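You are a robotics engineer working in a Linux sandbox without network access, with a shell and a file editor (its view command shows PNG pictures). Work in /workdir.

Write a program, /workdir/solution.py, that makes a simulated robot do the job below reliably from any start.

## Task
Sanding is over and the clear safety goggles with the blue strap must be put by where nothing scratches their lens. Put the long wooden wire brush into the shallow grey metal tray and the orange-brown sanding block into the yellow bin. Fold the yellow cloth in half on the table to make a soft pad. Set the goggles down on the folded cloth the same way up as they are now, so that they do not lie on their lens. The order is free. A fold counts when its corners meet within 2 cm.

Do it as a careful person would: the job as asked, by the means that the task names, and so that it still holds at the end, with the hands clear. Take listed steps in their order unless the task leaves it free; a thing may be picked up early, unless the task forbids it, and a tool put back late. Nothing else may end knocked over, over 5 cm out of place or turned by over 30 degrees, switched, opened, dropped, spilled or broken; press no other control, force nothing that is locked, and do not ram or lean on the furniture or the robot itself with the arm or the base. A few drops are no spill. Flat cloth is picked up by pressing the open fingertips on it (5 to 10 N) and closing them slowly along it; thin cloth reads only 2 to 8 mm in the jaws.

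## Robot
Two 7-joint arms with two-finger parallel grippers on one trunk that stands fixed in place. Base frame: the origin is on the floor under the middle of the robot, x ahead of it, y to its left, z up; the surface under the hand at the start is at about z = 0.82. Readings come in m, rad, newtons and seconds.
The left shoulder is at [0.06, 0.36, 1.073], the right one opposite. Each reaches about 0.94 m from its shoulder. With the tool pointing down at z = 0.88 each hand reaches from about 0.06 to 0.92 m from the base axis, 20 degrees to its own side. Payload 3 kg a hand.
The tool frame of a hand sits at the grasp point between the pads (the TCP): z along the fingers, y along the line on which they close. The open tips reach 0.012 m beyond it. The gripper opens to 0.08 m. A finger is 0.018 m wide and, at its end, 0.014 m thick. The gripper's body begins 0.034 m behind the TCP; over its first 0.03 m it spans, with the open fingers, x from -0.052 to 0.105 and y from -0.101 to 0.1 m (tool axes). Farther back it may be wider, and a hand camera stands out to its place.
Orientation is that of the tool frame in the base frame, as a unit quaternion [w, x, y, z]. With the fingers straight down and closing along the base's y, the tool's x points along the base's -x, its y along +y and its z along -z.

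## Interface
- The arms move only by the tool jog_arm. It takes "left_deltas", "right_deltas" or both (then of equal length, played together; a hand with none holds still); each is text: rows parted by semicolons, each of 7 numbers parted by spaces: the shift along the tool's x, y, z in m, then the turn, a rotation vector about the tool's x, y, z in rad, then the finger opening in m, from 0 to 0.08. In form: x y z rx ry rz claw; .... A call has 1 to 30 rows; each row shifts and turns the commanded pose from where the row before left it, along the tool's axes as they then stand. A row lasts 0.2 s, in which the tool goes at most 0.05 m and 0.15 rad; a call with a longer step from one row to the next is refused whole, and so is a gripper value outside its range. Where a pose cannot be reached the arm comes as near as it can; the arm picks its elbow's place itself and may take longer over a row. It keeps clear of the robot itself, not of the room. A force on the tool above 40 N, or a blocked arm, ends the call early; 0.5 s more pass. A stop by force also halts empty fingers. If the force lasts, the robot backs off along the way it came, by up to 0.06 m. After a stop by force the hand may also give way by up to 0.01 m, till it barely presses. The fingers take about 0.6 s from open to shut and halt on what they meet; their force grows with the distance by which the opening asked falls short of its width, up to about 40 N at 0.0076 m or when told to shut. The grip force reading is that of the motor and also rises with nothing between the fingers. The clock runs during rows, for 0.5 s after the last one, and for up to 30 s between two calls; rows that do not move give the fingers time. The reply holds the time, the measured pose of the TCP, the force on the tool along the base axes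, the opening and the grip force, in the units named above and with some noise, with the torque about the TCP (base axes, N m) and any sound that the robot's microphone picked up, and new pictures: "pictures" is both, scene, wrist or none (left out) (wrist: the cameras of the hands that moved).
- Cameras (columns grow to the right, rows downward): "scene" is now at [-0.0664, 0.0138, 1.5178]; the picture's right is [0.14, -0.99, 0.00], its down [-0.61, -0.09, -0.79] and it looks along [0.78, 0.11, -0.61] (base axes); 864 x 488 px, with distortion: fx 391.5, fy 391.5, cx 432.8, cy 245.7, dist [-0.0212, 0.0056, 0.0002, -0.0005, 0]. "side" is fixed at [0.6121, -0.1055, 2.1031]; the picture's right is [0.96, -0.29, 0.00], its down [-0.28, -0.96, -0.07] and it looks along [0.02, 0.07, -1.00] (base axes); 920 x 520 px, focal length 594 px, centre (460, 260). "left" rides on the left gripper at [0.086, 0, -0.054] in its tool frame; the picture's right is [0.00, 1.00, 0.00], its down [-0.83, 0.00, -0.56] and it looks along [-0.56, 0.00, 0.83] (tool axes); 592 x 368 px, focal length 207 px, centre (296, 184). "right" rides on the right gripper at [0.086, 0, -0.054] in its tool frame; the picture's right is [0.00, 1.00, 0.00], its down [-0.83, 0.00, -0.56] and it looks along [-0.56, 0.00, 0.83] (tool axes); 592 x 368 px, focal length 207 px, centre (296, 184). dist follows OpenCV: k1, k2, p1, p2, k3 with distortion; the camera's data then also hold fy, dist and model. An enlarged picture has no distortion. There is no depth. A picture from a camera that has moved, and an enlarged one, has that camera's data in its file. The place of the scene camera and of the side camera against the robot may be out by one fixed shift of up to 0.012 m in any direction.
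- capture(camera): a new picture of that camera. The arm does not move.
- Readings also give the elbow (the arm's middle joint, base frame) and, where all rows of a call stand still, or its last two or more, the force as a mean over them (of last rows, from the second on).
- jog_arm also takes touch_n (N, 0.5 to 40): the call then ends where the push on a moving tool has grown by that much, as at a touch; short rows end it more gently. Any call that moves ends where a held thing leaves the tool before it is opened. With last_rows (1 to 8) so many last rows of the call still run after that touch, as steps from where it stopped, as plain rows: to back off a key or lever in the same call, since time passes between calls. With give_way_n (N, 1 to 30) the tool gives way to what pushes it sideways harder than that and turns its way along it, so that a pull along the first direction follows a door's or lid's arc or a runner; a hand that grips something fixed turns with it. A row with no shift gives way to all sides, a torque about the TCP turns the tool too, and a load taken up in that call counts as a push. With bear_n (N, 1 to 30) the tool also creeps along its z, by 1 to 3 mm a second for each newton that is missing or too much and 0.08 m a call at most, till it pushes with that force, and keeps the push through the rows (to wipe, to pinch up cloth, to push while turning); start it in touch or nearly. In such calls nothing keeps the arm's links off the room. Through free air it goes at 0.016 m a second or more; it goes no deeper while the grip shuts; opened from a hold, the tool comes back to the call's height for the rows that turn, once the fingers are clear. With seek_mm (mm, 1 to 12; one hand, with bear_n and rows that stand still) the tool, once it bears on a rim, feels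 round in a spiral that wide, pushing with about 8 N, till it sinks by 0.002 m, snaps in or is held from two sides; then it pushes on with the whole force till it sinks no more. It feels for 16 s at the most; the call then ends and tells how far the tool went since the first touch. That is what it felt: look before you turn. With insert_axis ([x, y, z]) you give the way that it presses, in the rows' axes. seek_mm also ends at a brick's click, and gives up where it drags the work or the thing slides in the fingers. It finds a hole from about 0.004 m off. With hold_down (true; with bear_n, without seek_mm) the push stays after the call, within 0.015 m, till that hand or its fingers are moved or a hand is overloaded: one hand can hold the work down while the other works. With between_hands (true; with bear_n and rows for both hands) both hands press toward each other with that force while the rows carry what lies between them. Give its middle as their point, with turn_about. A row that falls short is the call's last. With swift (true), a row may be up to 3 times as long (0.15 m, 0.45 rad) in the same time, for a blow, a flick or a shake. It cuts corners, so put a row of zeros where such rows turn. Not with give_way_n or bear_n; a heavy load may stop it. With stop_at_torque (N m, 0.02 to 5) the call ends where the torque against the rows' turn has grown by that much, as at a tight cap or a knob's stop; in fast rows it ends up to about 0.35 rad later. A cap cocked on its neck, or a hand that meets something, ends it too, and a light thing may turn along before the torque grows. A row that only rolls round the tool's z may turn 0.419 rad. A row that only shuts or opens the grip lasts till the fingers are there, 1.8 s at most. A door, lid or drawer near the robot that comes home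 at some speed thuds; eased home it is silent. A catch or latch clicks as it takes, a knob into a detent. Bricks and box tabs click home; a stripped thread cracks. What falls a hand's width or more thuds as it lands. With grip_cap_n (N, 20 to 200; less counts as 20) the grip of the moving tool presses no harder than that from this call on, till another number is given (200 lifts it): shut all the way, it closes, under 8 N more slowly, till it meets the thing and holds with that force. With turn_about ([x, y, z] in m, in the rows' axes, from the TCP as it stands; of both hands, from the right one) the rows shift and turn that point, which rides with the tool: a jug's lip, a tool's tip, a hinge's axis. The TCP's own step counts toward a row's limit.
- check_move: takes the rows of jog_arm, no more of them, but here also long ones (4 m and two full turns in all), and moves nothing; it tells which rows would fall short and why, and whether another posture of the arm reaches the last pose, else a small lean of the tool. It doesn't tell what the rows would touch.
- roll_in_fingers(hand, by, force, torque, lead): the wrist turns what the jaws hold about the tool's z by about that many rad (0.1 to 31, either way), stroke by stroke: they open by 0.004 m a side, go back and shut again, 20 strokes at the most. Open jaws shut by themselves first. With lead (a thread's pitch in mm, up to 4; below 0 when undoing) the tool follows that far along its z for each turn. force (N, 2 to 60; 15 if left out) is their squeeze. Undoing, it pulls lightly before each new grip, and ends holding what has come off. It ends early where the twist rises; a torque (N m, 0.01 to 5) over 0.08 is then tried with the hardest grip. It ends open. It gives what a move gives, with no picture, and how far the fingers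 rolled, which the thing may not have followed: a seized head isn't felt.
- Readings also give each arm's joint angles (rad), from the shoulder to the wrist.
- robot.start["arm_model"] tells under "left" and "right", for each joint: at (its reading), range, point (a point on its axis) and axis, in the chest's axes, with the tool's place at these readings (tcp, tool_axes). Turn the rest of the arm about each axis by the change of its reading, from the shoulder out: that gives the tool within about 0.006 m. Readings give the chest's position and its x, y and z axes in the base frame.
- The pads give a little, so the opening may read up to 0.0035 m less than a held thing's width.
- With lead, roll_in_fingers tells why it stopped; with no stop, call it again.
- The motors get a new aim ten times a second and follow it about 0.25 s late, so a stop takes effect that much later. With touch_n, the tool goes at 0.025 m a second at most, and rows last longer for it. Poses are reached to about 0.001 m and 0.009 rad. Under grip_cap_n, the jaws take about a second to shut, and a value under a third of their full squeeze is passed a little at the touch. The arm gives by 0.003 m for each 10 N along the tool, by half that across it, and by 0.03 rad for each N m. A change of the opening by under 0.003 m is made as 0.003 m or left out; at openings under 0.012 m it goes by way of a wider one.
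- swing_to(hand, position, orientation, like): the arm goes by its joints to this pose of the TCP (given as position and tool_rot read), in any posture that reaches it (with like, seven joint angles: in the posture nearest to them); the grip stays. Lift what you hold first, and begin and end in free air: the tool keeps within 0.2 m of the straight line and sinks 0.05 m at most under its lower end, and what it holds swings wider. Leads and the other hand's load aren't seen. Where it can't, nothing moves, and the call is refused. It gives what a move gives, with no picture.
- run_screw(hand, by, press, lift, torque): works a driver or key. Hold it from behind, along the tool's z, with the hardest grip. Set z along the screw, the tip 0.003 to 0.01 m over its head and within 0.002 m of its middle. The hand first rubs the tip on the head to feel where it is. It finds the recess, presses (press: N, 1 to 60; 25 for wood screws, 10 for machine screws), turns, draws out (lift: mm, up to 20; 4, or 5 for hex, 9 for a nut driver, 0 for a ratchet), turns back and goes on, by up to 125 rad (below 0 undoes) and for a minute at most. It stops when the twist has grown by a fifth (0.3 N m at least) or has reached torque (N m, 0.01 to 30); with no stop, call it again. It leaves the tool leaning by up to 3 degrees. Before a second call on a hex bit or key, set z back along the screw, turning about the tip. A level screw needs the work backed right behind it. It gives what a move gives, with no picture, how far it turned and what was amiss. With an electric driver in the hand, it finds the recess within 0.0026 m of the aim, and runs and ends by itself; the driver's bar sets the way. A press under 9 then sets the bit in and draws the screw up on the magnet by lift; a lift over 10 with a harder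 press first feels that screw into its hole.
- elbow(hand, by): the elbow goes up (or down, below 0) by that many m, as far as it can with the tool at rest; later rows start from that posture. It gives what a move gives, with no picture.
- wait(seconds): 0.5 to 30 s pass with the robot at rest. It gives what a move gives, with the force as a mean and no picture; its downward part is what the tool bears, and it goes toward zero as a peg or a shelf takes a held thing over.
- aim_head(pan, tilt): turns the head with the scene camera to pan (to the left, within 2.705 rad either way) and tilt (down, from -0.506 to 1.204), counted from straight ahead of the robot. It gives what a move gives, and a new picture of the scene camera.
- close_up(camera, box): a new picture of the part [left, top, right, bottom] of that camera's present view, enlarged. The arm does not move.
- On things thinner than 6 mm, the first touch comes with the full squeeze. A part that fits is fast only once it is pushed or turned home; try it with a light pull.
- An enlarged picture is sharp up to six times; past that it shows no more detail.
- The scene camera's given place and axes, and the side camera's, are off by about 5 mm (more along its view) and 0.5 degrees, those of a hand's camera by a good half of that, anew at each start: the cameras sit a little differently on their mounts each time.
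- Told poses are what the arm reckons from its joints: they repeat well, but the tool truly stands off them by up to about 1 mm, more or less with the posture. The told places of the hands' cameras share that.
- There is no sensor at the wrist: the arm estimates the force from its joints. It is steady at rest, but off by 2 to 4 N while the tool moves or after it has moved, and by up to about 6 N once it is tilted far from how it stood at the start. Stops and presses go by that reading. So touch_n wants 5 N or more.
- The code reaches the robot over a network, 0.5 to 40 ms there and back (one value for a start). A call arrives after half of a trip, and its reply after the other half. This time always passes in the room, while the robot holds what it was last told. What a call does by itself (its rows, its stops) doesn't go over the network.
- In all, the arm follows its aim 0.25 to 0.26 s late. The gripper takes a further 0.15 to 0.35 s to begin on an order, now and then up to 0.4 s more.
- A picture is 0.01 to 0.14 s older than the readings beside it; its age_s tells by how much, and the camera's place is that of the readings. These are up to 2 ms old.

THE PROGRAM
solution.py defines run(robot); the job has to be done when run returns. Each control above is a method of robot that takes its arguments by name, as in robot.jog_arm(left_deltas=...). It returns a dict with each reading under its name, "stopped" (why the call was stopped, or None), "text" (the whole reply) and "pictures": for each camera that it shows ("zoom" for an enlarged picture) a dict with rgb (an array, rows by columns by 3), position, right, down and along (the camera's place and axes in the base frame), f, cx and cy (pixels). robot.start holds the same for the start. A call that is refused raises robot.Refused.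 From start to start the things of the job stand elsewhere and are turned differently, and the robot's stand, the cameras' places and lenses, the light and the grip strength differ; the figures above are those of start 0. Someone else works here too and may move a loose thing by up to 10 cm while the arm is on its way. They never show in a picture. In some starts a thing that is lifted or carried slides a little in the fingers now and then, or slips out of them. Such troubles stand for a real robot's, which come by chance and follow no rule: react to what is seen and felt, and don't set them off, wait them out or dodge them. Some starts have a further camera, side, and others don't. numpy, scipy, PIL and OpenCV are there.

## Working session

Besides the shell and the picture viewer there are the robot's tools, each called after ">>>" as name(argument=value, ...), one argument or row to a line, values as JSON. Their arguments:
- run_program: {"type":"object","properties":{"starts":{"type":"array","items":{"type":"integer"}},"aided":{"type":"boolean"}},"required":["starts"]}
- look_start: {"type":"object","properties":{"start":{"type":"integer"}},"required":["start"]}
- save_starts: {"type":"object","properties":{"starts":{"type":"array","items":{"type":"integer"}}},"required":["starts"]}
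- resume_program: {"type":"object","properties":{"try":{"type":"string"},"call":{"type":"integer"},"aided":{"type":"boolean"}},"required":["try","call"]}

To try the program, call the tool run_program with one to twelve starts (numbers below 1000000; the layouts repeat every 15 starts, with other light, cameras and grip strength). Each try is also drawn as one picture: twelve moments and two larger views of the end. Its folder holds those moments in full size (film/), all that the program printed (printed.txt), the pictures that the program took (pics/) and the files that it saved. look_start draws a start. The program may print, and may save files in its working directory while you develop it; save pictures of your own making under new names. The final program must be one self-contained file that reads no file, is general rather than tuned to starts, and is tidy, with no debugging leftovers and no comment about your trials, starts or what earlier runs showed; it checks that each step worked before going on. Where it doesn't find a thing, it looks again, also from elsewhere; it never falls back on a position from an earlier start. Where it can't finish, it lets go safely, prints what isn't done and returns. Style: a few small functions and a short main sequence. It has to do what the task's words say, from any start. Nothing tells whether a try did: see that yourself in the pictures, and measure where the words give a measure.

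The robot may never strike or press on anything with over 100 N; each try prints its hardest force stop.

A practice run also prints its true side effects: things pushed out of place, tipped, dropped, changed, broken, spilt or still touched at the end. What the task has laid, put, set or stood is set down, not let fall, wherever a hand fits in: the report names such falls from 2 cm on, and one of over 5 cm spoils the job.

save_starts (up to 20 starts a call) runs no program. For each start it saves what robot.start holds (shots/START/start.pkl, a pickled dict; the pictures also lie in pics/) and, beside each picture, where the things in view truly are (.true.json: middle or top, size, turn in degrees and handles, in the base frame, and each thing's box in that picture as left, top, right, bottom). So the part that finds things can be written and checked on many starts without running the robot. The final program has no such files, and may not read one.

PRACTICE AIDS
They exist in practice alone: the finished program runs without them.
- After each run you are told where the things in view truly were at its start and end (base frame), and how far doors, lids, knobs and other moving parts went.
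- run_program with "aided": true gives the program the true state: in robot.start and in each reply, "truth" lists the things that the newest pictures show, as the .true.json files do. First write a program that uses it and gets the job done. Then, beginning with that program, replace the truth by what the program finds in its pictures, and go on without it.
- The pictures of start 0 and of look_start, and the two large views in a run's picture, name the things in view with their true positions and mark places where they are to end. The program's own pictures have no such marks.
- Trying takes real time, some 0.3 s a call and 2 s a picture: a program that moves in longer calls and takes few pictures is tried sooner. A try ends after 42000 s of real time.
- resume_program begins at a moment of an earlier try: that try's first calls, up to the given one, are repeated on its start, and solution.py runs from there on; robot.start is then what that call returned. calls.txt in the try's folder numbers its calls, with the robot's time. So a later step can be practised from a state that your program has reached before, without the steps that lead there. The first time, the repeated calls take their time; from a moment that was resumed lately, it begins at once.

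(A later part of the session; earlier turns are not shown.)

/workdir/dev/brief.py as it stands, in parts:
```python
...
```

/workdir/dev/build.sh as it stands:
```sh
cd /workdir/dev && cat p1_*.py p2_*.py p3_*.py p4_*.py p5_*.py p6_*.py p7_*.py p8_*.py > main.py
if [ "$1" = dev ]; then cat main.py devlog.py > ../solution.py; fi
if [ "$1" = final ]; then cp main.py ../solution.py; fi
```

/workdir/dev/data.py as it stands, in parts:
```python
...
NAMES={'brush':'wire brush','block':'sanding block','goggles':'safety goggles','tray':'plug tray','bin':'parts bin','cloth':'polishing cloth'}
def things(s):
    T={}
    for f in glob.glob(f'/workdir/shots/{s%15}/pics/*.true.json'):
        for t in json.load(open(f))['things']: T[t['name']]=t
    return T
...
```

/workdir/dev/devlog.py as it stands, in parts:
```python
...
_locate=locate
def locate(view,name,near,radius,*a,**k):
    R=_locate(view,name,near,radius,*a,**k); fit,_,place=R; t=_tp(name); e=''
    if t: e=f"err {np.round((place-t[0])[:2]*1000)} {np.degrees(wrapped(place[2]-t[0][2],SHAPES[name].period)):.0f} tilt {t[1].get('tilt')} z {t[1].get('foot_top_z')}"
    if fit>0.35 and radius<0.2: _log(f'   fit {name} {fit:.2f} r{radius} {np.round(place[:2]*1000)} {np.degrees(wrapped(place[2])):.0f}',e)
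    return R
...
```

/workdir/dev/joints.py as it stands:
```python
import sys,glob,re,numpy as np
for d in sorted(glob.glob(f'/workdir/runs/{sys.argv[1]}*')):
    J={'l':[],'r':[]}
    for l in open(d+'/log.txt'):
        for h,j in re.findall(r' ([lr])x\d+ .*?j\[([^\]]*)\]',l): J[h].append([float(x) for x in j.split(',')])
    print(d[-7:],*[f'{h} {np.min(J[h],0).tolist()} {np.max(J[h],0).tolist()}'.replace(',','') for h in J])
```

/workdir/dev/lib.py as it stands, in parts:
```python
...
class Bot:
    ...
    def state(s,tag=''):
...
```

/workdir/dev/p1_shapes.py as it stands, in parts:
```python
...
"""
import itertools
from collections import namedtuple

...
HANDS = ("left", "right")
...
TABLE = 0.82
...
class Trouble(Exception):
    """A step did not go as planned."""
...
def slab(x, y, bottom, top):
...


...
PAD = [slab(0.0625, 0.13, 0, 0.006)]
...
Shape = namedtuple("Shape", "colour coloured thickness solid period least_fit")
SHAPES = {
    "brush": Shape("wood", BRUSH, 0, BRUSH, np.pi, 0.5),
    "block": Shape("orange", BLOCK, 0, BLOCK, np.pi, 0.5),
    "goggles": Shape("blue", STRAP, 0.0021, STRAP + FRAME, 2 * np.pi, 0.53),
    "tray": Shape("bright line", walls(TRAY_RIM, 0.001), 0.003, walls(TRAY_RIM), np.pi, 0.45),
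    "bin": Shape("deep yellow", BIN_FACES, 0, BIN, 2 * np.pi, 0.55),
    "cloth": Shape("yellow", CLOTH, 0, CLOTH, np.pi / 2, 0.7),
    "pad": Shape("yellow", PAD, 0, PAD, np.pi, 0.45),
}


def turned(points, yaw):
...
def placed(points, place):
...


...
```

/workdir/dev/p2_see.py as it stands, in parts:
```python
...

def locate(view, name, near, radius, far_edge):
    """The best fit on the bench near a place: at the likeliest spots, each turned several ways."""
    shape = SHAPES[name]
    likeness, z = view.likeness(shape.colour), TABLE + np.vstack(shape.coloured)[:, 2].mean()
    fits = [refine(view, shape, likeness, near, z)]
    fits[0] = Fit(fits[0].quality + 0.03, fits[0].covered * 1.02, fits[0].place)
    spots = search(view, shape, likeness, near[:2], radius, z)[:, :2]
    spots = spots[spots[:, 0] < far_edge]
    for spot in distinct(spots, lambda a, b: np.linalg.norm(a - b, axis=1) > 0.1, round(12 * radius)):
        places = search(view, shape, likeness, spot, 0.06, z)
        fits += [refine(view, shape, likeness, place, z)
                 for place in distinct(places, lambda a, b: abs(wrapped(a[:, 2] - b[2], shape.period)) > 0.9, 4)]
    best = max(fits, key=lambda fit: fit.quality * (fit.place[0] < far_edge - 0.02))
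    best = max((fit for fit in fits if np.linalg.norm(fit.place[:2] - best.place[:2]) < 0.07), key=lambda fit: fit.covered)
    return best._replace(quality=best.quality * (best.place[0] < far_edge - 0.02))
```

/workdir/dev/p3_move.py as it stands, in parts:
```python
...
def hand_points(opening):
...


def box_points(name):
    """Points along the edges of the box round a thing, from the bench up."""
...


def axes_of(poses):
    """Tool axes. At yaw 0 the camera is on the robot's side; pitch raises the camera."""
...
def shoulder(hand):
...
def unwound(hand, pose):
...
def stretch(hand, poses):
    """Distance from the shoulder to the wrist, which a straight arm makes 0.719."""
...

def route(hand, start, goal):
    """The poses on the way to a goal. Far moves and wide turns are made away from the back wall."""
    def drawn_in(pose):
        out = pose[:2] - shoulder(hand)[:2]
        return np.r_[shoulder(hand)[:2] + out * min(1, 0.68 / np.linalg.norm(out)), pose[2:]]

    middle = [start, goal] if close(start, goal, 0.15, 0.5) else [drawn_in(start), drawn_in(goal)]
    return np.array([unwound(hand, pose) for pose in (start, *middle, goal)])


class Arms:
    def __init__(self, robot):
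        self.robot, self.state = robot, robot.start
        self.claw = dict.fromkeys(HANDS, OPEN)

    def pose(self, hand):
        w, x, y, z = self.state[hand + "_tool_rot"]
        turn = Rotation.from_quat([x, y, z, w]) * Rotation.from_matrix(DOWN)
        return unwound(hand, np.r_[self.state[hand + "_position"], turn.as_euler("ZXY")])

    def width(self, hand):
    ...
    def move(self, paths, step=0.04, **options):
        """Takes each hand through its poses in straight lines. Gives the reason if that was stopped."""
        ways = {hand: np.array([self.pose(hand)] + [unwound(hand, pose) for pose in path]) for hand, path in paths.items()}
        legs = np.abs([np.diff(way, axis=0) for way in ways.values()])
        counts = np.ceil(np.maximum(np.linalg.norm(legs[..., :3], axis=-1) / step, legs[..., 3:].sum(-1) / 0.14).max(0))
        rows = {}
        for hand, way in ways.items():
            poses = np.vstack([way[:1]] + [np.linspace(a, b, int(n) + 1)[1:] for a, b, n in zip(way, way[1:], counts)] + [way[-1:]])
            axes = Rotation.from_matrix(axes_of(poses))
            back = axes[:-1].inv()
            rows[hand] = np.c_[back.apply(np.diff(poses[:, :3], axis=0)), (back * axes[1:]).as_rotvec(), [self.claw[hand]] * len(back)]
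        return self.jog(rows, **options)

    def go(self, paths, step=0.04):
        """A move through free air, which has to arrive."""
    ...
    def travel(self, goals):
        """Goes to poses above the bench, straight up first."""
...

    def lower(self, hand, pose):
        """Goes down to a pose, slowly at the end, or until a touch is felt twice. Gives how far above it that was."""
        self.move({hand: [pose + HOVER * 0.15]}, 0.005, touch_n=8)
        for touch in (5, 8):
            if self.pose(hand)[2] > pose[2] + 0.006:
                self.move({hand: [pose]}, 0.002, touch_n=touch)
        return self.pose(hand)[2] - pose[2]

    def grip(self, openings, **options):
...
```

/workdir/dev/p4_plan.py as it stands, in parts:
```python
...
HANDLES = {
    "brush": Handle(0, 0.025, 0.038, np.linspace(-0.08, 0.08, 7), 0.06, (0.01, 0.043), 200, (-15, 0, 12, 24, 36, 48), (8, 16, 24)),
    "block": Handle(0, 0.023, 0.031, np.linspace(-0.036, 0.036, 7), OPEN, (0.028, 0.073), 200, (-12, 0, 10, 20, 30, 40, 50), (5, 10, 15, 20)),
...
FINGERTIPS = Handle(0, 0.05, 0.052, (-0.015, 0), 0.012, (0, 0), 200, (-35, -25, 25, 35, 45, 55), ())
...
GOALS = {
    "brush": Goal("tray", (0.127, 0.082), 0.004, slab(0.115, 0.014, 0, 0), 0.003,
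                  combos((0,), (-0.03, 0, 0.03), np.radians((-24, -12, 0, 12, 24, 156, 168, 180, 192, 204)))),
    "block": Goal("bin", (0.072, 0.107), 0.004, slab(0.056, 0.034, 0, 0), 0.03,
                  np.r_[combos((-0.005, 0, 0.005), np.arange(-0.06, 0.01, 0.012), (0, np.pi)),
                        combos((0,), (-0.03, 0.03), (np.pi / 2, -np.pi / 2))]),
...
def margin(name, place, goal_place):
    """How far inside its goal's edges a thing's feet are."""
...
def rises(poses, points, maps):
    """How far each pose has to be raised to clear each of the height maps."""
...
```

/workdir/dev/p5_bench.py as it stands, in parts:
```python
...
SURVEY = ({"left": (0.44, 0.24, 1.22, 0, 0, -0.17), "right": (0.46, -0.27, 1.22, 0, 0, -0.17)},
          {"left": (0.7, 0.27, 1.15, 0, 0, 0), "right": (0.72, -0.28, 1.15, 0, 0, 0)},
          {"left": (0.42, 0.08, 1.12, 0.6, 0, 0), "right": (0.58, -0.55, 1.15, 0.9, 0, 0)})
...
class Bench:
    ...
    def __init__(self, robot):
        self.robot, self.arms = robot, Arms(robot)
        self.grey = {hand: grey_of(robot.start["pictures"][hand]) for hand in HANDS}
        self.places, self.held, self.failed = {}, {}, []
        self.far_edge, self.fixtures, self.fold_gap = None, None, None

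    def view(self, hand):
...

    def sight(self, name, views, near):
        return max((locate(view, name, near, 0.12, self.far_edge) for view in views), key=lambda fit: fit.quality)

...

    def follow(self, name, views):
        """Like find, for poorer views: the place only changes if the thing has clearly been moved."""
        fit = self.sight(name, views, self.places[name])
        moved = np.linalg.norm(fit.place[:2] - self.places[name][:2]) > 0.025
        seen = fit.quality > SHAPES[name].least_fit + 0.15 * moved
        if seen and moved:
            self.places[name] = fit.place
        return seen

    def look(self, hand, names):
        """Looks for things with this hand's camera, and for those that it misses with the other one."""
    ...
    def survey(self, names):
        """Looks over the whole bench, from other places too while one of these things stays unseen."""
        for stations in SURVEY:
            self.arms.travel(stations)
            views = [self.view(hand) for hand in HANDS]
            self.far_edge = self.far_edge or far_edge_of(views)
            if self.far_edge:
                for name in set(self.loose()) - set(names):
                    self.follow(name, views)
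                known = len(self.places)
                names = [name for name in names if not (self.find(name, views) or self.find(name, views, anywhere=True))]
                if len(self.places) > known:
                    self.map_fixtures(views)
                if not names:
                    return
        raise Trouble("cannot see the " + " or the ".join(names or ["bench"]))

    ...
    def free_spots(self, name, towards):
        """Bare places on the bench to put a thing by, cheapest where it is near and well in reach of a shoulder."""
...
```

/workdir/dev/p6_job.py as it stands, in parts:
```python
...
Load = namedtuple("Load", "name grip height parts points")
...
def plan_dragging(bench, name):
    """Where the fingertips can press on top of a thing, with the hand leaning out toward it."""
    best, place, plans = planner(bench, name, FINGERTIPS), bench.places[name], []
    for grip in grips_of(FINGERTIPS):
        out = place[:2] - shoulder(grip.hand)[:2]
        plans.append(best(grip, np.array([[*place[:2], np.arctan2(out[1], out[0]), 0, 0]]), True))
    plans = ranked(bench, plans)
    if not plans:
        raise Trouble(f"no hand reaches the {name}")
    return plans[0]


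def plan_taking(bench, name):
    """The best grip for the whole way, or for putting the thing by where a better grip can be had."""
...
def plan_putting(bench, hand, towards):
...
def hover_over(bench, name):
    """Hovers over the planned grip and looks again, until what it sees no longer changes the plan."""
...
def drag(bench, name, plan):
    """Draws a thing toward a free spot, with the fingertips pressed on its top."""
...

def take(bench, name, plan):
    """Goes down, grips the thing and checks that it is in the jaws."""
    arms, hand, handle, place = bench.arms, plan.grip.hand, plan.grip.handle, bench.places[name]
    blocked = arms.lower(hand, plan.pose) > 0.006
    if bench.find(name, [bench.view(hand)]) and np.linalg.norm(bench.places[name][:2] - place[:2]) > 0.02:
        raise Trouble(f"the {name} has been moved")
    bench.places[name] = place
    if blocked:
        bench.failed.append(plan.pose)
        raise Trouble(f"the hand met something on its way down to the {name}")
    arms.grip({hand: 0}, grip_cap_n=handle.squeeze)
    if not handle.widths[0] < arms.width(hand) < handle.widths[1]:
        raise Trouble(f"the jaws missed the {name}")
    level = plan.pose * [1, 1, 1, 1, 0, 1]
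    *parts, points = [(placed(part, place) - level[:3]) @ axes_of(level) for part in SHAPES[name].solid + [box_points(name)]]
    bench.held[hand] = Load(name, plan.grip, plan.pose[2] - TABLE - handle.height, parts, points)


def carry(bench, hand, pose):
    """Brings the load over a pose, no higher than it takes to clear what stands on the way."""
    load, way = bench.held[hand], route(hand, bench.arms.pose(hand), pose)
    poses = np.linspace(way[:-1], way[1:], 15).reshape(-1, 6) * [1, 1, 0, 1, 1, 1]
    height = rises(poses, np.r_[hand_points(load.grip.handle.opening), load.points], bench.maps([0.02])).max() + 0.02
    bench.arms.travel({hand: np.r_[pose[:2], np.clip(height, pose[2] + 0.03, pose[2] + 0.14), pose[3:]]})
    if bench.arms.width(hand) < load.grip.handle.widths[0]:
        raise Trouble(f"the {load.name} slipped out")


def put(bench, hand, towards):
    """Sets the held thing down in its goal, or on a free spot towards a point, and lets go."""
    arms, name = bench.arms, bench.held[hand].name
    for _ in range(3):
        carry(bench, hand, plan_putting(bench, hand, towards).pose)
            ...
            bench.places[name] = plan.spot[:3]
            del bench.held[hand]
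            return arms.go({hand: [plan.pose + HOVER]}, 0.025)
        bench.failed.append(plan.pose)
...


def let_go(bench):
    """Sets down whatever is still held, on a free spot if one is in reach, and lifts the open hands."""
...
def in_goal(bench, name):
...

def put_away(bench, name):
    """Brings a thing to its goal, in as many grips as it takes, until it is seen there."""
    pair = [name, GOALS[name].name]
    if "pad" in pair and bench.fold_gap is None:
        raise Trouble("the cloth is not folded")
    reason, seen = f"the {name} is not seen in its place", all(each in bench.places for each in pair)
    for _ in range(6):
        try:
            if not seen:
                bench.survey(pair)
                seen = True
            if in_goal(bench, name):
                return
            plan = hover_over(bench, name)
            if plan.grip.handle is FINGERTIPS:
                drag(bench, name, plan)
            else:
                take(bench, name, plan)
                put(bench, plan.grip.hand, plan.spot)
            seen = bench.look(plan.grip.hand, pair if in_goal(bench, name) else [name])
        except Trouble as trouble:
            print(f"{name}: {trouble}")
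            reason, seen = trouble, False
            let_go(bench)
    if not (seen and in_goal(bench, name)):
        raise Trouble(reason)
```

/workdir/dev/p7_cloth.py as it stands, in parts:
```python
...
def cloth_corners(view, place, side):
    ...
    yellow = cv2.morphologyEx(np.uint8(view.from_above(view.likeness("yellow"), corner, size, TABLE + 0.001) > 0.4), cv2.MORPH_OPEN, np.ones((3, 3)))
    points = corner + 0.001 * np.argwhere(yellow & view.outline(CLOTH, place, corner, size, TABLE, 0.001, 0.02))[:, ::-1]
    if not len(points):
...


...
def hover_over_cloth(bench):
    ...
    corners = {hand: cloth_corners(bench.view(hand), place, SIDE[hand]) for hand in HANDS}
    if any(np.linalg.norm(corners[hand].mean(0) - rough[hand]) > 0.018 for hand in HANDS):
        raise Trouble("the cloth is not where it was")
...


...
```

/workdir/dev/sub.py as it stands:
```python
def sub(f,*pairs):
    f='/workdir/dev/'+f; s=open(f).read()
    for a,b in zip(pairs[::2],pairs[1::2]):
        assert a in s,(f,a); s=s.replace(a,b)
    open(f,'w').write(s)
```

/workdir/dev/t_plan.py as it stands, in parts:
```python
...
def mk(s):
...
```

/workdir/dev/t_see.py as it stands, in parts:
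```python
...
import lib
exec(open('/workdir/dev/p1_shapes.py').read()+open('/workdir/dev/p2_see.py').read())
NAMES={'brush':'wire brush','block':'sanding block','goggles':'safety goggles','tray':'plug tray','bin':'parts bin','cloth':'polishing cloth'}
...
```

View /tmp/m.jpg

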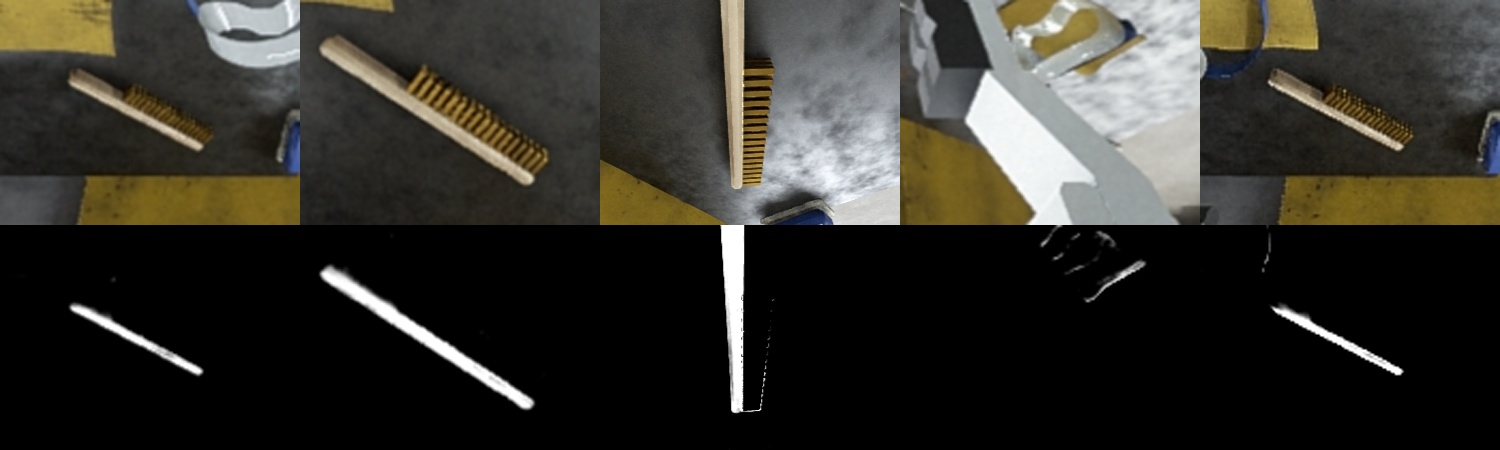

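```bash
cd /workdir/dev; python3 - <<'EOF'
from sub import sub
sub('p1_shapes.py','''    "pad": Shape("yellow", PAD, 0, PAD, np.pi, 0.45),
}
''','''    "pad": Shape("yellow", PAD, 0, PAD, np.pi, 0.45),
}
TOPPLED = {"brush": SHAPES["brush"]._replace(coloured=[slab(0.115, 0.006, 0.016, 0.028)])}
''')
sub('p2_see.py','''def locate(view, name, near, radius, far_edge):''','''def locate(view, shape, near, radius, far_edge):''','''    shape = SHAPES[name]
    likeness, z''','''    likeness, z''')
s=open('p5_bench.py').read()
a=s.index('    def sight(self'); b=s.index('    def follow(self')
s=s[:a]+'''    def sight(self, name, views, near=None):
        """The best fit near a place, or anywhere in the views; of the thing upright or, failing that, toppled."""
        for shape in [SHAPES[name]] + [TOPPLED[name]] * (name in TOPPLED and name in self.fallen):
            fit = max((locate(view, shape, np.array([self.far_edge - 0.3, view.eye[1], 0]), 0.34, self.far_edge) if near is None
                       else locate(view, shape, near, 0.12, self.far_edge) for view in views), key=lambda fit: fit.quality)
            if fit.quality > shape.least_fit + 0.1:
                break
        return fit

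    def find(self, name, views, near):
        """Finds a thing near a place. Tells whether it was seen."""
        fit = self.sight(name, views, near)
        if fit.quality > SHAPES[name].least_fit:
            self.places[name] = fit.place
        return fit.quality > SHAPES[name].least_fit

'''+s[b:]
open('p5_bench.py','w').write(s)
EOF
grep -n "self.find\|bench.find" p*.py
```

```text
p5_bench.py:78:        missed = [name for name in names if not self.find(name, views)]
p5_bench.py:92:                names = [name for name in names if not (self.find(name, views) or self.find(name, views, anywhere=True))]
p6_job.py:96:    if bench.find(name, [bench.view(hand)]) and np.linalg.norm(bench.places[name][:2] - place[:2]) > 0.02:
```

```bash
cd /workdir/dev; python3 - <<'EOF'
from sub import sub
s=open('p5_bench.py').read()
a=s.index('    def sight(self'); b=s.index('    def follow(self')
s=s[:a]+'''    def sight(self, name, views, near=None):
        """The best fit in these views, near a place or else anywhere on the bench."""
        fits = []
        for shape in [SHAPES[name]] + TOPPLED.get(name, []):
            if all(fit.quality < 0.6 for fit in fits):
                fits += [locate(view, shape, near, 0.12, self.far_edge) if near is not None
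                         else locate(view, shape, np.array([self.far_edge - 0.3, view.eye[1], 0]), 0.34, self.far_edge) for view in views]
        return max(fits, key=lambda fit: fit.quality)

    def find(self, name, views, anywhere=False):
        """Finds a thing near its last place, or anywhere. Tells whether it was seen."""
        if not anywhere and name not in self.places:
            return False
        fit = self.sight(name, views, self.sight(name, views).place if anywhere else self.places[name])
        if fit.quality > SHAPES[name].least_fit:
            self.places[name] = fit.place
        return fit.quality > SHAPES[name].least_fit

'''+s[b:]
open('p5_bench.py','w').write(s)
sub('p1_shapes.py','''{"brush": SHAPES["brush"]._replace(coloured=[slab(0.115, 0.006, 0.016, 0.028)])}''','''{"brush": [SHAPES["brush"]._replace(coloured=[slab(0.115, 0.006, 0.016, 0.028)])]}''')
sub('p5_bench.py','''        self.places, self.held, self.failed = {}, {}, []
''','''        self.places, self.held, self.fallen, self.failed = {}, {}, set(), []
''','''        for stations in SURVEY:
''','''        self.arms.travel(SURVEY[0])
        self.arms.relax()
        for stations in SURVEY:
''')
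sub('p3_move.py','''def route(hand, start, goal):
    """The poses on the way to a goal. Far moves and wide turns are made away from the back wall."""''','''def route(hand, start, goal, reach=0.68):
    """The poses on the way to a goal. Far moves and wide turns are made within this reach, away from the back wall."""''',
'min(1, 0.68 / np','min(1, reach / np',
'''class Arms:
''','''def spaced(ways, step):
    """The ways, cut alike into rows that are no longer than step."""
    legs = np.abs([np.diff(way, axis=0) for way in ways])
    counts = np.ceil(np.maximum(np.linalg.norm(legs[..., :3], axis=-1) / step, legs[..., 3:].sum(-1) / 0.14).max(0)).astype(int)
    return [np.vstack([way[:1]] + [np.linspace(a, b, count + 1)[1:] for a, b, count in zip(way, way[1:], counts)]) for way in ways]


class Arms:
''','''        ways = {hand: np.array([self.pose(hand)] + [unwound(hand, pose) for pose in path]) for hand, path in paths.items()}
        legs = np.abs([np.diff(way, axis=0) for way in ways.values()])
        counts = np.ceil(np.maximum(np.linalg.norm(legs[..., :3], axis=-1) / step, legs[..., 3:].sum(-1) / 0.14).max(0))
        rows = {}
        for hand, way in ways.items():
            poses = np.vstack([way[:1]] + [np.linspace(a, b, int(n) + 1)[1:] for a, b, n in zip(way, way[1:], counts)] + [way[-1:]])
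''','''        ways = [np.array([self.pose(hand)] + [unwound(hand, pose) for pose in path]) for hand, path in paths.items()]
        rows = {}
        for hand, way in zip(paths, spaced(ways, step)):
            poses = np.r_[way, way[-1:]]
''','''    def lower(self''','''    def relax(self):
        """Swings an arm back to its first posture, at the same pose, if its elbow has wandered off."""
        for hand in HANDS:
            if abs(self.state[hand + "_joint angles"][2]) > 0.7:
                with contextlib.suppress(self.robot.Refused):
                    self.state = self.robot.swing_to(hand=hand, position=self.state[hand + "_position"], orientation=self.state[hand + "_tool_rot"],
                                                     like=self.robot.start[hand + "_joint angles"])

    def lower(self''')
sub('p1_shapes.py','import itertools\n','import contextlib\nimport itertools\n')
s=open('p6_job.py').read()
a=s.index('def take(bench'); b=s.index('def put(bench')
s=s[:a]+'''def take(bench, name, plan):
    """Goes down, grips the thing and checks that it is in the jaws."""
    arms, hand, handle = bench.arms, plan.grip.hand, plan.grip.handle
    short = arms.lower(hand, plan.pose)
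    if short > 0.015:
        bench.failed.append(plan.pose)
        raise Trouble(f"the hand met something on its way down to the {name}")
    arms.grip({hand: 0}, grip_cap_n=handle.squeeze)
    if not handle.widths[0] < arms.width(hand) < handle.widths[1]:
        raise Trouble(f"the jaws missed the {name}")
    level = plan.pose * [1, 1, 1, 1, 0, 1] + [0, 0, short, 0, 0, 0]
    *parts, points = [(placed(part, bench.places[name]) - level[:3]) @ axes_of(level) for part in SHAPES[name].solid + [box_points(name)]]
    bench.held[hand] = Load(name, plan.grip, level[2] - TABLE - handle.height, parts, points)
    bench.fallen.add(name)


def carry(bench, hand, pose):
    """Brings the load over a pose by the way that lets it stay lowest, just clear of what stands there."""
    load, start, maps = bench.held[hand], bench.arms.pose(hand), bench.maps([0.02])
    points, ways = np.r_[hand_points(load.grip.handle.opening), load.points], []
    for reach in (0.68, 0.74, 0.8, 0.62):
        way = spaced([route(hand, start, pose, reach)], 0.027)[0] * [1, 1, 0, 1, 1, 1]
        heights = np.maximum(rises(way, points, maps)[0] + 0.013, pose[2] + 0.021)
        rows = np.arange(len(way))
        way[:, 2] = np.max(np.minimum(heights, pose[2] + 0.14) - 0.027 * abs(rows - rows[:, None]), axis=1)
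        ways.append((np.sum(heights - pose[2]) + 9 * (stretch(hand, way).max() > 0.714), way))
    bench.arms.go({hand: min(ways, key=lambda way: way[0])[1]})
    if bench.arms.width(hand) < load.grip.handle.widths[0]:
        raise Trouble(f"the {load.name} slipped out")


'''+s[b:]
a=s.index('def put_away(bench')
s=s[:a]+'''def put_away(bench, name):
    """Brings a thing to its goal, in as many grips as it takes, until it has been set down and is seen there."""
    pair = [name, GOALS[name].name]
    if "pad" in pair and bench.fold_gap is None:
        raise Trouble("the cloth is not folded")
    reason, seen = f"the {name} is not seen in its place", all(each in bench.places for each in pair)
    for tries_left in range(6, -1, -1):
        if not seen:
            bench.survey(pair)
        if in_goal(bench, name) and not (name in bench.fallen and tries_left):
            return
        if not tries_left:
            raise Trouble(reason)
        try:
            plan = hover_over(bench, name)
            if plan.grip.handle is FINGERTIPS:
                drag(bench, name, plan)
            else:
                take(bench, name, plan)
                put(bench, plan.grip.hand, plan.spot)
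            seen = bench.look(plan.grip.hand, pair if in_goal(bench, name) else [name])
        except Trouble as trouble:
            print(f"{name}: {trouble}")
            reason, seen = trouble, False
            let_go(bench)
'''
open('p6_job.py','w').write(s)
sub('p6_job.py','''            del bench.held[hand]
''','''            bench.fallen.discard(bench.held.pop(hand).name)
''','''    if not plans:
        raise Trouble(f"no hand reaches''','''    if not plans or margin(name, place, bench.places[GOALS[name].name]) > -0.07:
        raise Trouble(f"no hand reaches''')
sub('p4_plan.py','np.linspace(-0.08, 0.08, 7), 0.06,','np.linspace(-0.08, 0.08, 7), 0.072,')
sub('p7_cloth.py','TABLE, 0.001, 0.02))','TABLE, 0.001, 0.03))','> 0.018 for hand','> 0.026 for hand')
sub('devlog.py','''def locate(view,name,near,radius,*a,**k):
    R=_locate(view,name,near,radius,*a,**k);''','''def locate(view,shape,near,radius,*a,**k):
    name=([n for n in SHAPES if SHAPES[n] is shape]+['brush'])[0]; R=_locate(view,shape,near,radius,*a,**k);''',"f'   fit {name} {fit:.2f} r{radius} ","f'   fit {name if SHAPES[name] is shape else name.upper()} {fit:.2f} ")
sub('data.py','def things(s):','def locate(view,name,*a): return M.locate(view,SHAPES[name] if isinstance(name,str) else name,*a)\ndef things(s):')
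EOF
sed -i 's/self.fallen/self.unsettled/; s/bench.fallen/bench.unsettled/' p5_bench.py p6_job.py; sh build.sh dev; cat > t_carry.py <<'EOF'
import sys; sys.path.insert(0,'/workdir/dev')
from t_plan import *
for s in eval(sys.argv[1]):
    b=mk(s); o=[]
    for name in ('block','brush'):
      for k in range(4):
        try: p=plan_taking(b,name)
        except Trouble as e: o.append(str(e)); break
        h=p.grip.hand
        if p.grip.handle is FINGERTIPS:
            way=b.free_spots(name,shoulder(h))[0,:2]-b.places[name][:2]; way*=min(1,0.09/np.linalg.norm(way)); b.places[name]=b.places[name]+[*way,0]; o.append('drag'); continue
        A=b.arms; A.lower=lambda *a:0; A.grip=lambda *a,**k:0; A.width=lambda h:0.035; A.pose=lambda hh,P=A.__class__.pose: unwound(hh,p.pose) if hh==h else P(A,hh)
        take(b,name,p); q=plan_putting(b,h,p.spot)
        A.go=lambda paths,*a: o.append(f"{name[:2]}{h[0]} c{p.cost:.0f} r{stretch(h,paths[h]).max():.3f} "+''.join('%x'%min(15,round((z-p.pose[2])*100)) for z in paths[h][:,2]))
        carry(b,h,q.pose); del A.pose; b.held={}; b.places[name]=q.spot[:3]
        if p.spot is None: break
    print(s,' | '.join(o))
EOF
time python3 t_carry.py 'range(15)'
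```

```text
0 blr c6 r0.708 3333479bdccccc | brl c4 r0.700 3333333333333666666666
1 blr c6 r0.703 33333347accccccccc | brl c6 r0.705 444433333333336666666666
2 blr c1 r0.648 33333578bcccccc | brl c4 r0.681 33333333333336666666666666
3 blr c7 r0.701 335778bcccccccccdddd | brl c1 r0.674 33333333333366666666666
4 blr c2 r0.689 3333335557acccccccccc | brl c1 r0.665 3333333333333566666666
5 blr c4 r0.707 3333333333333457acccccc | brl c1 r0.659 3333333333335666666666
6 blr c3 r0.689 33358bccccccccc | brl c3 r0.689 33333333333333366666666666
7 blr c1 r0.687 4577abccccccccc | brl c0 r0.634 33333333333666666666
8 blr c1 r0.669 33468bcccc | brl c0 r0.678 333333336666666666
9 blr c3 r0.704 334557accccccccca | brl c1 r0.659 333333333333336666666666
10 blr c1 r0.691 47acccccccccc | brl c0 r0.637 33333333666666666
11 blr c4 r0.683 222222222222 | blr c11 r0.713 4666666666666666666666645555557acddddddd | brr c4 r0.673 333333347acccca766
12 blr c1 r0.682 33333347accccccc | brl c1 r0.689 33333333333333666666666
13 drag | blr c6 r0.705 333333333333333333333355557acdddddda | brl c2 r0.708 33333333333333333333666666666
14 blr c1 r0.666 333358acccccccccccc | brl c4 r0.695 333333333333336666666
real	0m12.953s
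user	0m12.160s
sys	0m0.471s
```

```bash
cd /workdir
python3 -m pyflakes dev/main.py 2>&1 | head
```

```text
python3.13: No module named pyflakes
```

>>> run_program(
  starts=[26,30,33,34,35,36,37,38],
  aided=true,
)

```text
start 26: the program ran to its end; ended at 228 s after 92 calls; force stops 0; side effects: none; picture: runs/015_start26/film.png
truly, at the start (base frame, m): wire brush middle [0.891, 0.02, 0.839], turned -163.0 degrees; silver plug tray top [0.686, -0.4, 0.824], turned 90.0 degrees; sanding block middle [0.926, -0.196, 0.837], turned -177.0 degrees; parts bin middle [0.898, -0.417, 0.87], turned 92.0 degrees; polishing cloth middle [0.599, -0.068, 0.821], its own corners [[0.732, -0.205, 0.821], [0.736, 0.056, 0.821], [0.473, 0.063, 0.821], [0.469, -0.198, 0.821]], 100% lying open; body repair table top top [0.71, -0.3, 0.82], turned 90.0 degrees; safety goggles middle [0.64, 0.264, 0.857], turned -12.0 degrees; plug tray middle [0.686, -0.4, 0.837], turned 90.0 degrees; felt pad middle [0.9, 0.33, 0.84], turned -180.0 degrees
truly, at the end (base frame, m): wire brush middle [0.683, -0.4, 0.843], turned 90.0 degrees; silver plug tray top [0.686, -0.4, 0.824], turned 90.0 degrees; sanding block middle [0.922, -0.425, 0.847], turned 92.0 degrees; parts bin middle [0.898, -0.417, 0.87], turned 92.0 degrees; polishing cloth middle [0.652, -0.071, 0.822], its own corners [[0.586, -0.204, 0.821], [0.593, 0.057, 0.821], [0.595, 0.056, 0.823], [0.591, -0.2, 0.823]], 58% lying open; body repair table top top [0.71, -0.3, 0.82], turned 90.0 degrees; safety goggles middle [0.656, -0.071, 0.859], turned -178.0 degrees
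All done.
calls 92 t 224.6 cpu 43

start 30: the program ran to its end; ended at 173 s after 76 calls; force stops 0; side effects: none; picture: runs/015_start30/film.png
truly, at the start (base frame, m): wire brush middle [0.852, 0.223, 0.839], turned 51.0 degrees; silver plug tray top [0.644, -0.3, 0.824], turned 90.0 degrees; sanding block middle [0.88, -0.091, 0.837], turned -30.0 degrees; parts bin middle [0.896, -0.365, 0.87], turned -157.0 degrees; polishing cloth middle [0.599, 0.031, 0.821], its own corners [[0.732, -0.105, 0.821], [0.736, 0.155, 0.821], [0.473, 0.162, 0.821], [0.469, -0.098, 0.821]], 100% lying open; body repair table top top [0.71, -0.2, 0.82], turned 90.0 degrees; safety goggles middle [0.609, 0.33, 0.857], turned 111.0 degrees; plug tray middle [0.644, -0.3, 0.837], turned 90.0 degrees
truly, at the end (base frame, m): wire brush middle [0.646, -0.311, 0.843], turned -90.0 degrees; silver plug tray top [0.644, -0.3, 0.824], turned 90.0 degrees; sanding block middle [0.886, -0.358, 0.846], turned 24.0 degrees; parts bin middle [0.896, -0.365, 0.87], turned -157.0 degrees; polishing cloth middle [0.651, 0.029, 0.822], its own corners [[0.592, -0.106, 0.821], [0.591, 0.155, 0.821], [0.591, 0.157, 0.823], [0.594, -0.101, 0.823]], 57% lying open; body repair table top top [0.71, -0.2, 0.82], turned 90.0 degrees; safety goggles middle [0.651, 0.03, 0.86], turned -2.0 degrees; plug tray middle [0.644, -0.3, 0.837], turned 90.0 degrees
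All done.
calls 76 t 169.4 cpu 37

start 33: the program ran to its end; ended at 174 s after 75 calls; force stops 0; side effects: none; picture: runs/015_start33/film.png
truly, at the start (base frame, m): wire brush middle [0.829, 0.208, 0.839], turned 75.0 degrees; silver plug tray top [0.5, -0.275, 0.824], turned 90.0 degrees; sanding block middle [0.871, -0.073, 0.837], turned 163.0 degrees; parts bin middle [0.784, -0.283, 0.87], turned -79.0 degrees; polishing cloth middle [0.549, 0.081, 0.821], its own corners [[0.682, -0.055, 0.821], [0.686, 0.205, 0.821], [0.423, 0.212, 0.821], [0.419, -0.048, 0.821]], 100% lying open; body repair table top top [0.66, -0.15, 0.82], turned 90.0 degrees; safety goggles middle [0.533, 0.397, 0.857], turned 134.0 degrees; wheel weight middle [0.69, -0.254, 0.827], turned -69.0 degrees; wheel weight middle [0.736, -0.245, 0.827], turned -91.0 degrees
truly, at the end (base frame, m): wire brush middle [0.498, -0.275, 0.843], turned 65.0 degrees; silver plug tray top [0.5, -0.275, 0.824], turned 90.0 degrees; sanding block middle [0.774, -0.285, 0.846], turned -80.0 degrees; parts bin middle [0.784, -0.283, 0.87], turned -79.0 degrees; polishing cloth middle [0.601, 0.082, 0.822], its own corners [[0.54, -0.053, 0.821], [0.542, 0.208, 0.821], [0.541, 0.209, 0.823], [0.544, -0.049, 0.823]], 56% lying open; body repair table top top [0.66, -0.15, 0.82], turned 90.0 degrees; safety goggles middle [0.601, 0.082, 0.859], turned -1.0 degrees; plug tray middle [0.5, -0.275, 0.837], turned 90.0 degrees
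truly, parts that move: diagnostic station print button slides from 0 (shut) to 5 (open) mm: -0 at the start, -0 to -0 on the way, -0 at the end
All done.
calls 75 t 170.1 cpu 37

start 34: the program ran to its end; ended at 253 s after 113 calls; force stops 0; side effects: none; picture: runs/015_start34/film.png
truly, at the start (base frame, m): wire brush middle [0.854, 0.219, 0.839], turned 27.0 degrees; silver plug tray top [0.617, -0.25, 0.824], turned 90.0 degrees; sanding block middle [0.762, 0.037, 0.837], turned 141.0 degrees; parts bin middle [0.828, -0.401, 0.87], turned -20.0 degrees; polishing cloth middle [0.549, 0.081, 0.821], its own corners [[0.682, -0.055, 0.821], [0.686, 0.205, 0.821], [0.423, 0.212, 0.821], [0.419, -0.048, 0.821]], 100% lying open; body repair table top top [0.66, -0.15, 0.82], turned 90.0 degrees; safety goggles middle [0.459, 0.414, 0.857], turned -144.0 degrees; plug tray middle [0.617, -0.25, 0.837], turned 90.0 degrees
truly, at the end (base frame, m): wire brush middle [0.634, -0.251, 0.838], turned -89.0 degrees; silver plug tray top [0.617, -0.25, 0.824], turned 90.0 degrees; sanding block middle [0.818, -0.409, 0.846], turned 157.0 degrees; parts bin middle [0.828, -0.401, 0.87], turned -20.0 degrees; polishing cloth middle [0.598, 0.08, 0.822], its own corners [[0.537, -0.053, 0.821], [0.539, 0.207, 0.821], [0.538, 0.207, 0.823], [0.54, -0.05, 0.823]], 56% lying open; body repair table top top [0.66, -0.15, 0.82], turned 90.0 degrees; safety goggles middle [0.597, 0.08, 0.86], turned 5.0 degrees; plug tray middle [0.617, -0.25, 0.837], turned 90.0 degrees
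truly, parts that move: diagnostic station print button slides from 0 (shut) to 5 (open) mm: -0 at the start, -0 to -0 on the way, -0 at the end
brush: the jaws missed the brush
brush: stopped in row 5 (left hand): the held thing left the tool; the commanded pose is now the measured one
brush: the hand met something on its way down to the brush
All done.
calls 113 t 249.1 cpu 50

start 35: the program ran to its end; ended at 319 s after 126 calls; force stops 0; side effects: none; picture: runs/015_start35/film.png
truly, at the start (base frame, m): wire brush middle [0.815, 0.205, 0.839], turned 26.0 degrees; silver plug tray top [0.57, -0.25, 0.824], turned 90.0 degrees; sanding block middle [0.775, 0.046, 0.837], turned -51.0 degrees; parts bin middle [0.766, -0.483, 0.87], turned -84.0 degrees; polishing cloth middle [0.549, 0.081, 0.821], its own corners [[0.682, -0.055, 0.821], [0.686, 0.205, 0.821], [0.423, 0.212, 0.821], [0.419, -0.048, 0.821]], 100% lying open; body repair table top top [0.66, -0.15, 0.82], turned 90.0 degrees; safety goggles middle [0.455, 0.379, 0.857], turned 147.0 degrees; felt pad middle [0.85, 0.48, 0.84], turned -180.0 degrees
truly, at the end (base frame, m): wire brush middle [0.575, -0.257, 0.843], turned -66.0 degrees; silver plug tray top [0.57, -0.25, 0.824], turned 90.0 degrees; sanding block middle [0.745, -0.483, 0.847], turned 94.0 degrees; parts bin middle [0.766, -0.483, 0.87], turned -84.0 degrees; polishing cloth middle [0.602, 0.078, 0.822], its own corners [[0.539, -0.054, 0.821], [0.545, 0.206, 0.821], [0.545, 0.207, 0.823], [0.542, -0.051, 0.823]], 57% lying open; body repair table top top [0.66, -0.15, 0.82], turned 90.0 degrees; safety goggles middle [0.605, 0.082, 0.859], turned -6.0 degrees; plug tray middle [0.57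, -0.25, 0.837], turned 90.0 degrees
block: the plan keeps changing
block: the plan keeps changing
All done.
calls 126 t 315.4 cpu 65

start 36: the program ran to its end; ended at 211 s after 90 calls; force stops 0; side effects: none; picture: runs/015_start36/film.png
truly, at the start (base frame, m): wire brush middle [0.933, 0.144, 0.839], turned -174.0 degrees; silver plug tray top [0.596, -0.3, 0.824], turned 90.0 degrees; sanding block middle [0.813, 0.016, 0.837], turned -146.0 degrees; parts bin middle [0.827, -0.309, 0.87], turned 41.0 degrees; polishing cloth middle [0.599, 0.032, 0.821], its own corners [[0.732, -0.105, 0.821], [0.736, 0.156, 0.821], [0.473, 0.163, 0.821], [0.469, -0.098, 0.821]], 100% lying open; body repair table top top [0.71, -0.2, 0.82], turned 90.0 degrees; safety goggles middle [0.51, 0.365, 0.857], turned 17.0 degrees; plug tray middle [0.596, -0.3, 0.837], turned 90.0 degrees
truly, at the end (base frame, m): wire brush middle [0.596, -0.292, 0.838], turned -114.0 degrees; silver plug tray top [0.596, -0.3, 0.824], turned 90.0 degrees; sanding block middle [0.851, -0.34, 0.848], turned -141.0 degrees; parts bin middle [0.827, -0.309, 0.87], turned 41.0 degrees; polishing cloth middle [0.646, 0.019, 0.822], its own corners [[0.579, -0.112, 0.821], [0.592, 0.148, 0.821], [0.592, 0.149, 0.823], [0.583, -0.109, 0.823]], 56% lying open; body repair table top top [0.71, -0.2, 0.82], turned 90.0 degrees; safety goggles middle [0.646, 0.013, 0.859], turned -2.0 degrees; plug tray middle [0.596, -0.3, 0.837], turned 90.0 degrees
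brush: stopped in row 17 (left hand): the held thing left the tool; the commanded pose is now the measured one
All done.
calls 90 t 206.6 cpu 47

start 37: the program ran to its end; ended at 173 s after 75 calls; force stops 0; side effects: none; picture: runs/015_start37/film.png
truly, at the start (base frame, m): wire brush middle [0.741, 0.141, 0.839], turned -73.0 degrees; silver plug tray top [0.45, -0.246, 0.824], turned 90.0 degrees; sanding block middle [0.618, -0.112, 0.837], turned 77.0 degrees; parts bin middle [0.829, -0.351, 0.87], turned 69.0 degrees; polishing cloth middle [0.499, 0.132, 0.821], its own corners [[0.632, -0.005, 0.821], [0.636, 0.256, 0.821], [0.373, 0.263, 0.821], [0.369, 0.002, 0.821]], 100% lying open; body repair table top top [0.61, -0.1, 0.82], turned 90.0 degrees; safety goggles middle [0.503, 0.469, 0.857], turned -156.0 degrees; plug tray middle [0.45, -0.246, 0.837], turned 90.0 degrees
truly, at the end (base frame, m): wire brush middle [0.447, -0.248, 0.843], turned -114.0 degrees; silver plug tray top [0.45, -0.246, 0.824], turned 90.0 degrees; sanding block middle [0.834, -0.355, 0.845], turned 66.0 degrees; parts bin middle [0.829, -0.351, 0.87], turned 69.0 degrees; polishing cloth middle [0.55, 0.129, 0.822], its own corners [[0.485, -0.003, 0.821], [0.493, 0.258, 0.821], [0.492, 0.258, 0.823], [0.489, 0.0, 0.823]], 56% lying open; body repair table top top [0.61, -0.1, 0.82], turned 90.0 degrees; safety goggles middle [0.551, 0.128, 0.86], turned -2.0 degrees; plug tray middle [0.45, -0.246, 0.837], turned 90.0 degrees
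All done.
calls 75 t 168.9 cpu 36

start 38: the program ran to its end; ended at 203 s after 90 calls; force stops 0; side effects: none; picture: runs/015_start38/film.png
truly, at the start (base frame, m): wire brush middle [0.737, 0.155, 0.839], turned -39.0 degrees; silver plug tray top [0.581, -0.2, 0.824], turned 90.0 degrees; sanding block middle [0.743, -0.036, 0.837], turned -134.0 degrees; parts bin middle [0.784, -0.284, 0.87], turned -177.0 degrees; polishing cloth middle [0.499, 0.132, 0.821], its own corners [[0.632, -0.005, 0.821], [0.636, 0.256, 0.821], [0.373, 0.263, 0.821], [0.369, 0.002, 0.821]], 100% lying open; body repair table top top [0.61, -0.1, 0.82], turned 90.0 degrees; safety goggles middle [0.595, 0.431, 0.857], turned -178.0 degrees; plug tray middle [0.581, -0.2, 0.837], turned 90.0 degrees; wheel weight middle [0.774, -0.204, 0.827], turned -165.0 degrees; wheel weight middle [0.782, -0.246, 0.827], turned -176.0 degrees; wheel weight middle [0.825, -0.195, 0.827], turned -166.0 degrees; wheel weight middle [0.828, -0.241, 0.827], turned 172.0 degrees
truly, at the end (base frame, m): wire brush middle [0.581, -0.197, 0.843], turned -114.0 degrees; silver plug tray top [0.581, -0.2, 0.824], turned 90.0 degrees; sanding block middle [0.778, -0.277, 0.845], turned -177.0 degrees; parts bin middle [0.784, -0.284, 0.87], turned -177.0 degrees; polishing cloth middle [0.552, 0.13, 0.822], its own corners [[0.483, 0.0, 0.821], [0.5, 0.26, 0.821], [0.499, 0.26, 0.823], [0.488, 0.002, 0.823]], 57% lying open; body repair table top top [0.61, -0.1, 0.82], turned 90.0 degrees; safety goggles middle [0.554, 0.131, 0.86], turned -7.0 degrees; plug tray middle [0.581, -0.2, 0.837], turned 90.0 degrees
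cloth: the pinch was uneven
All done.
calls 90 t 199.5 cpu 43
```

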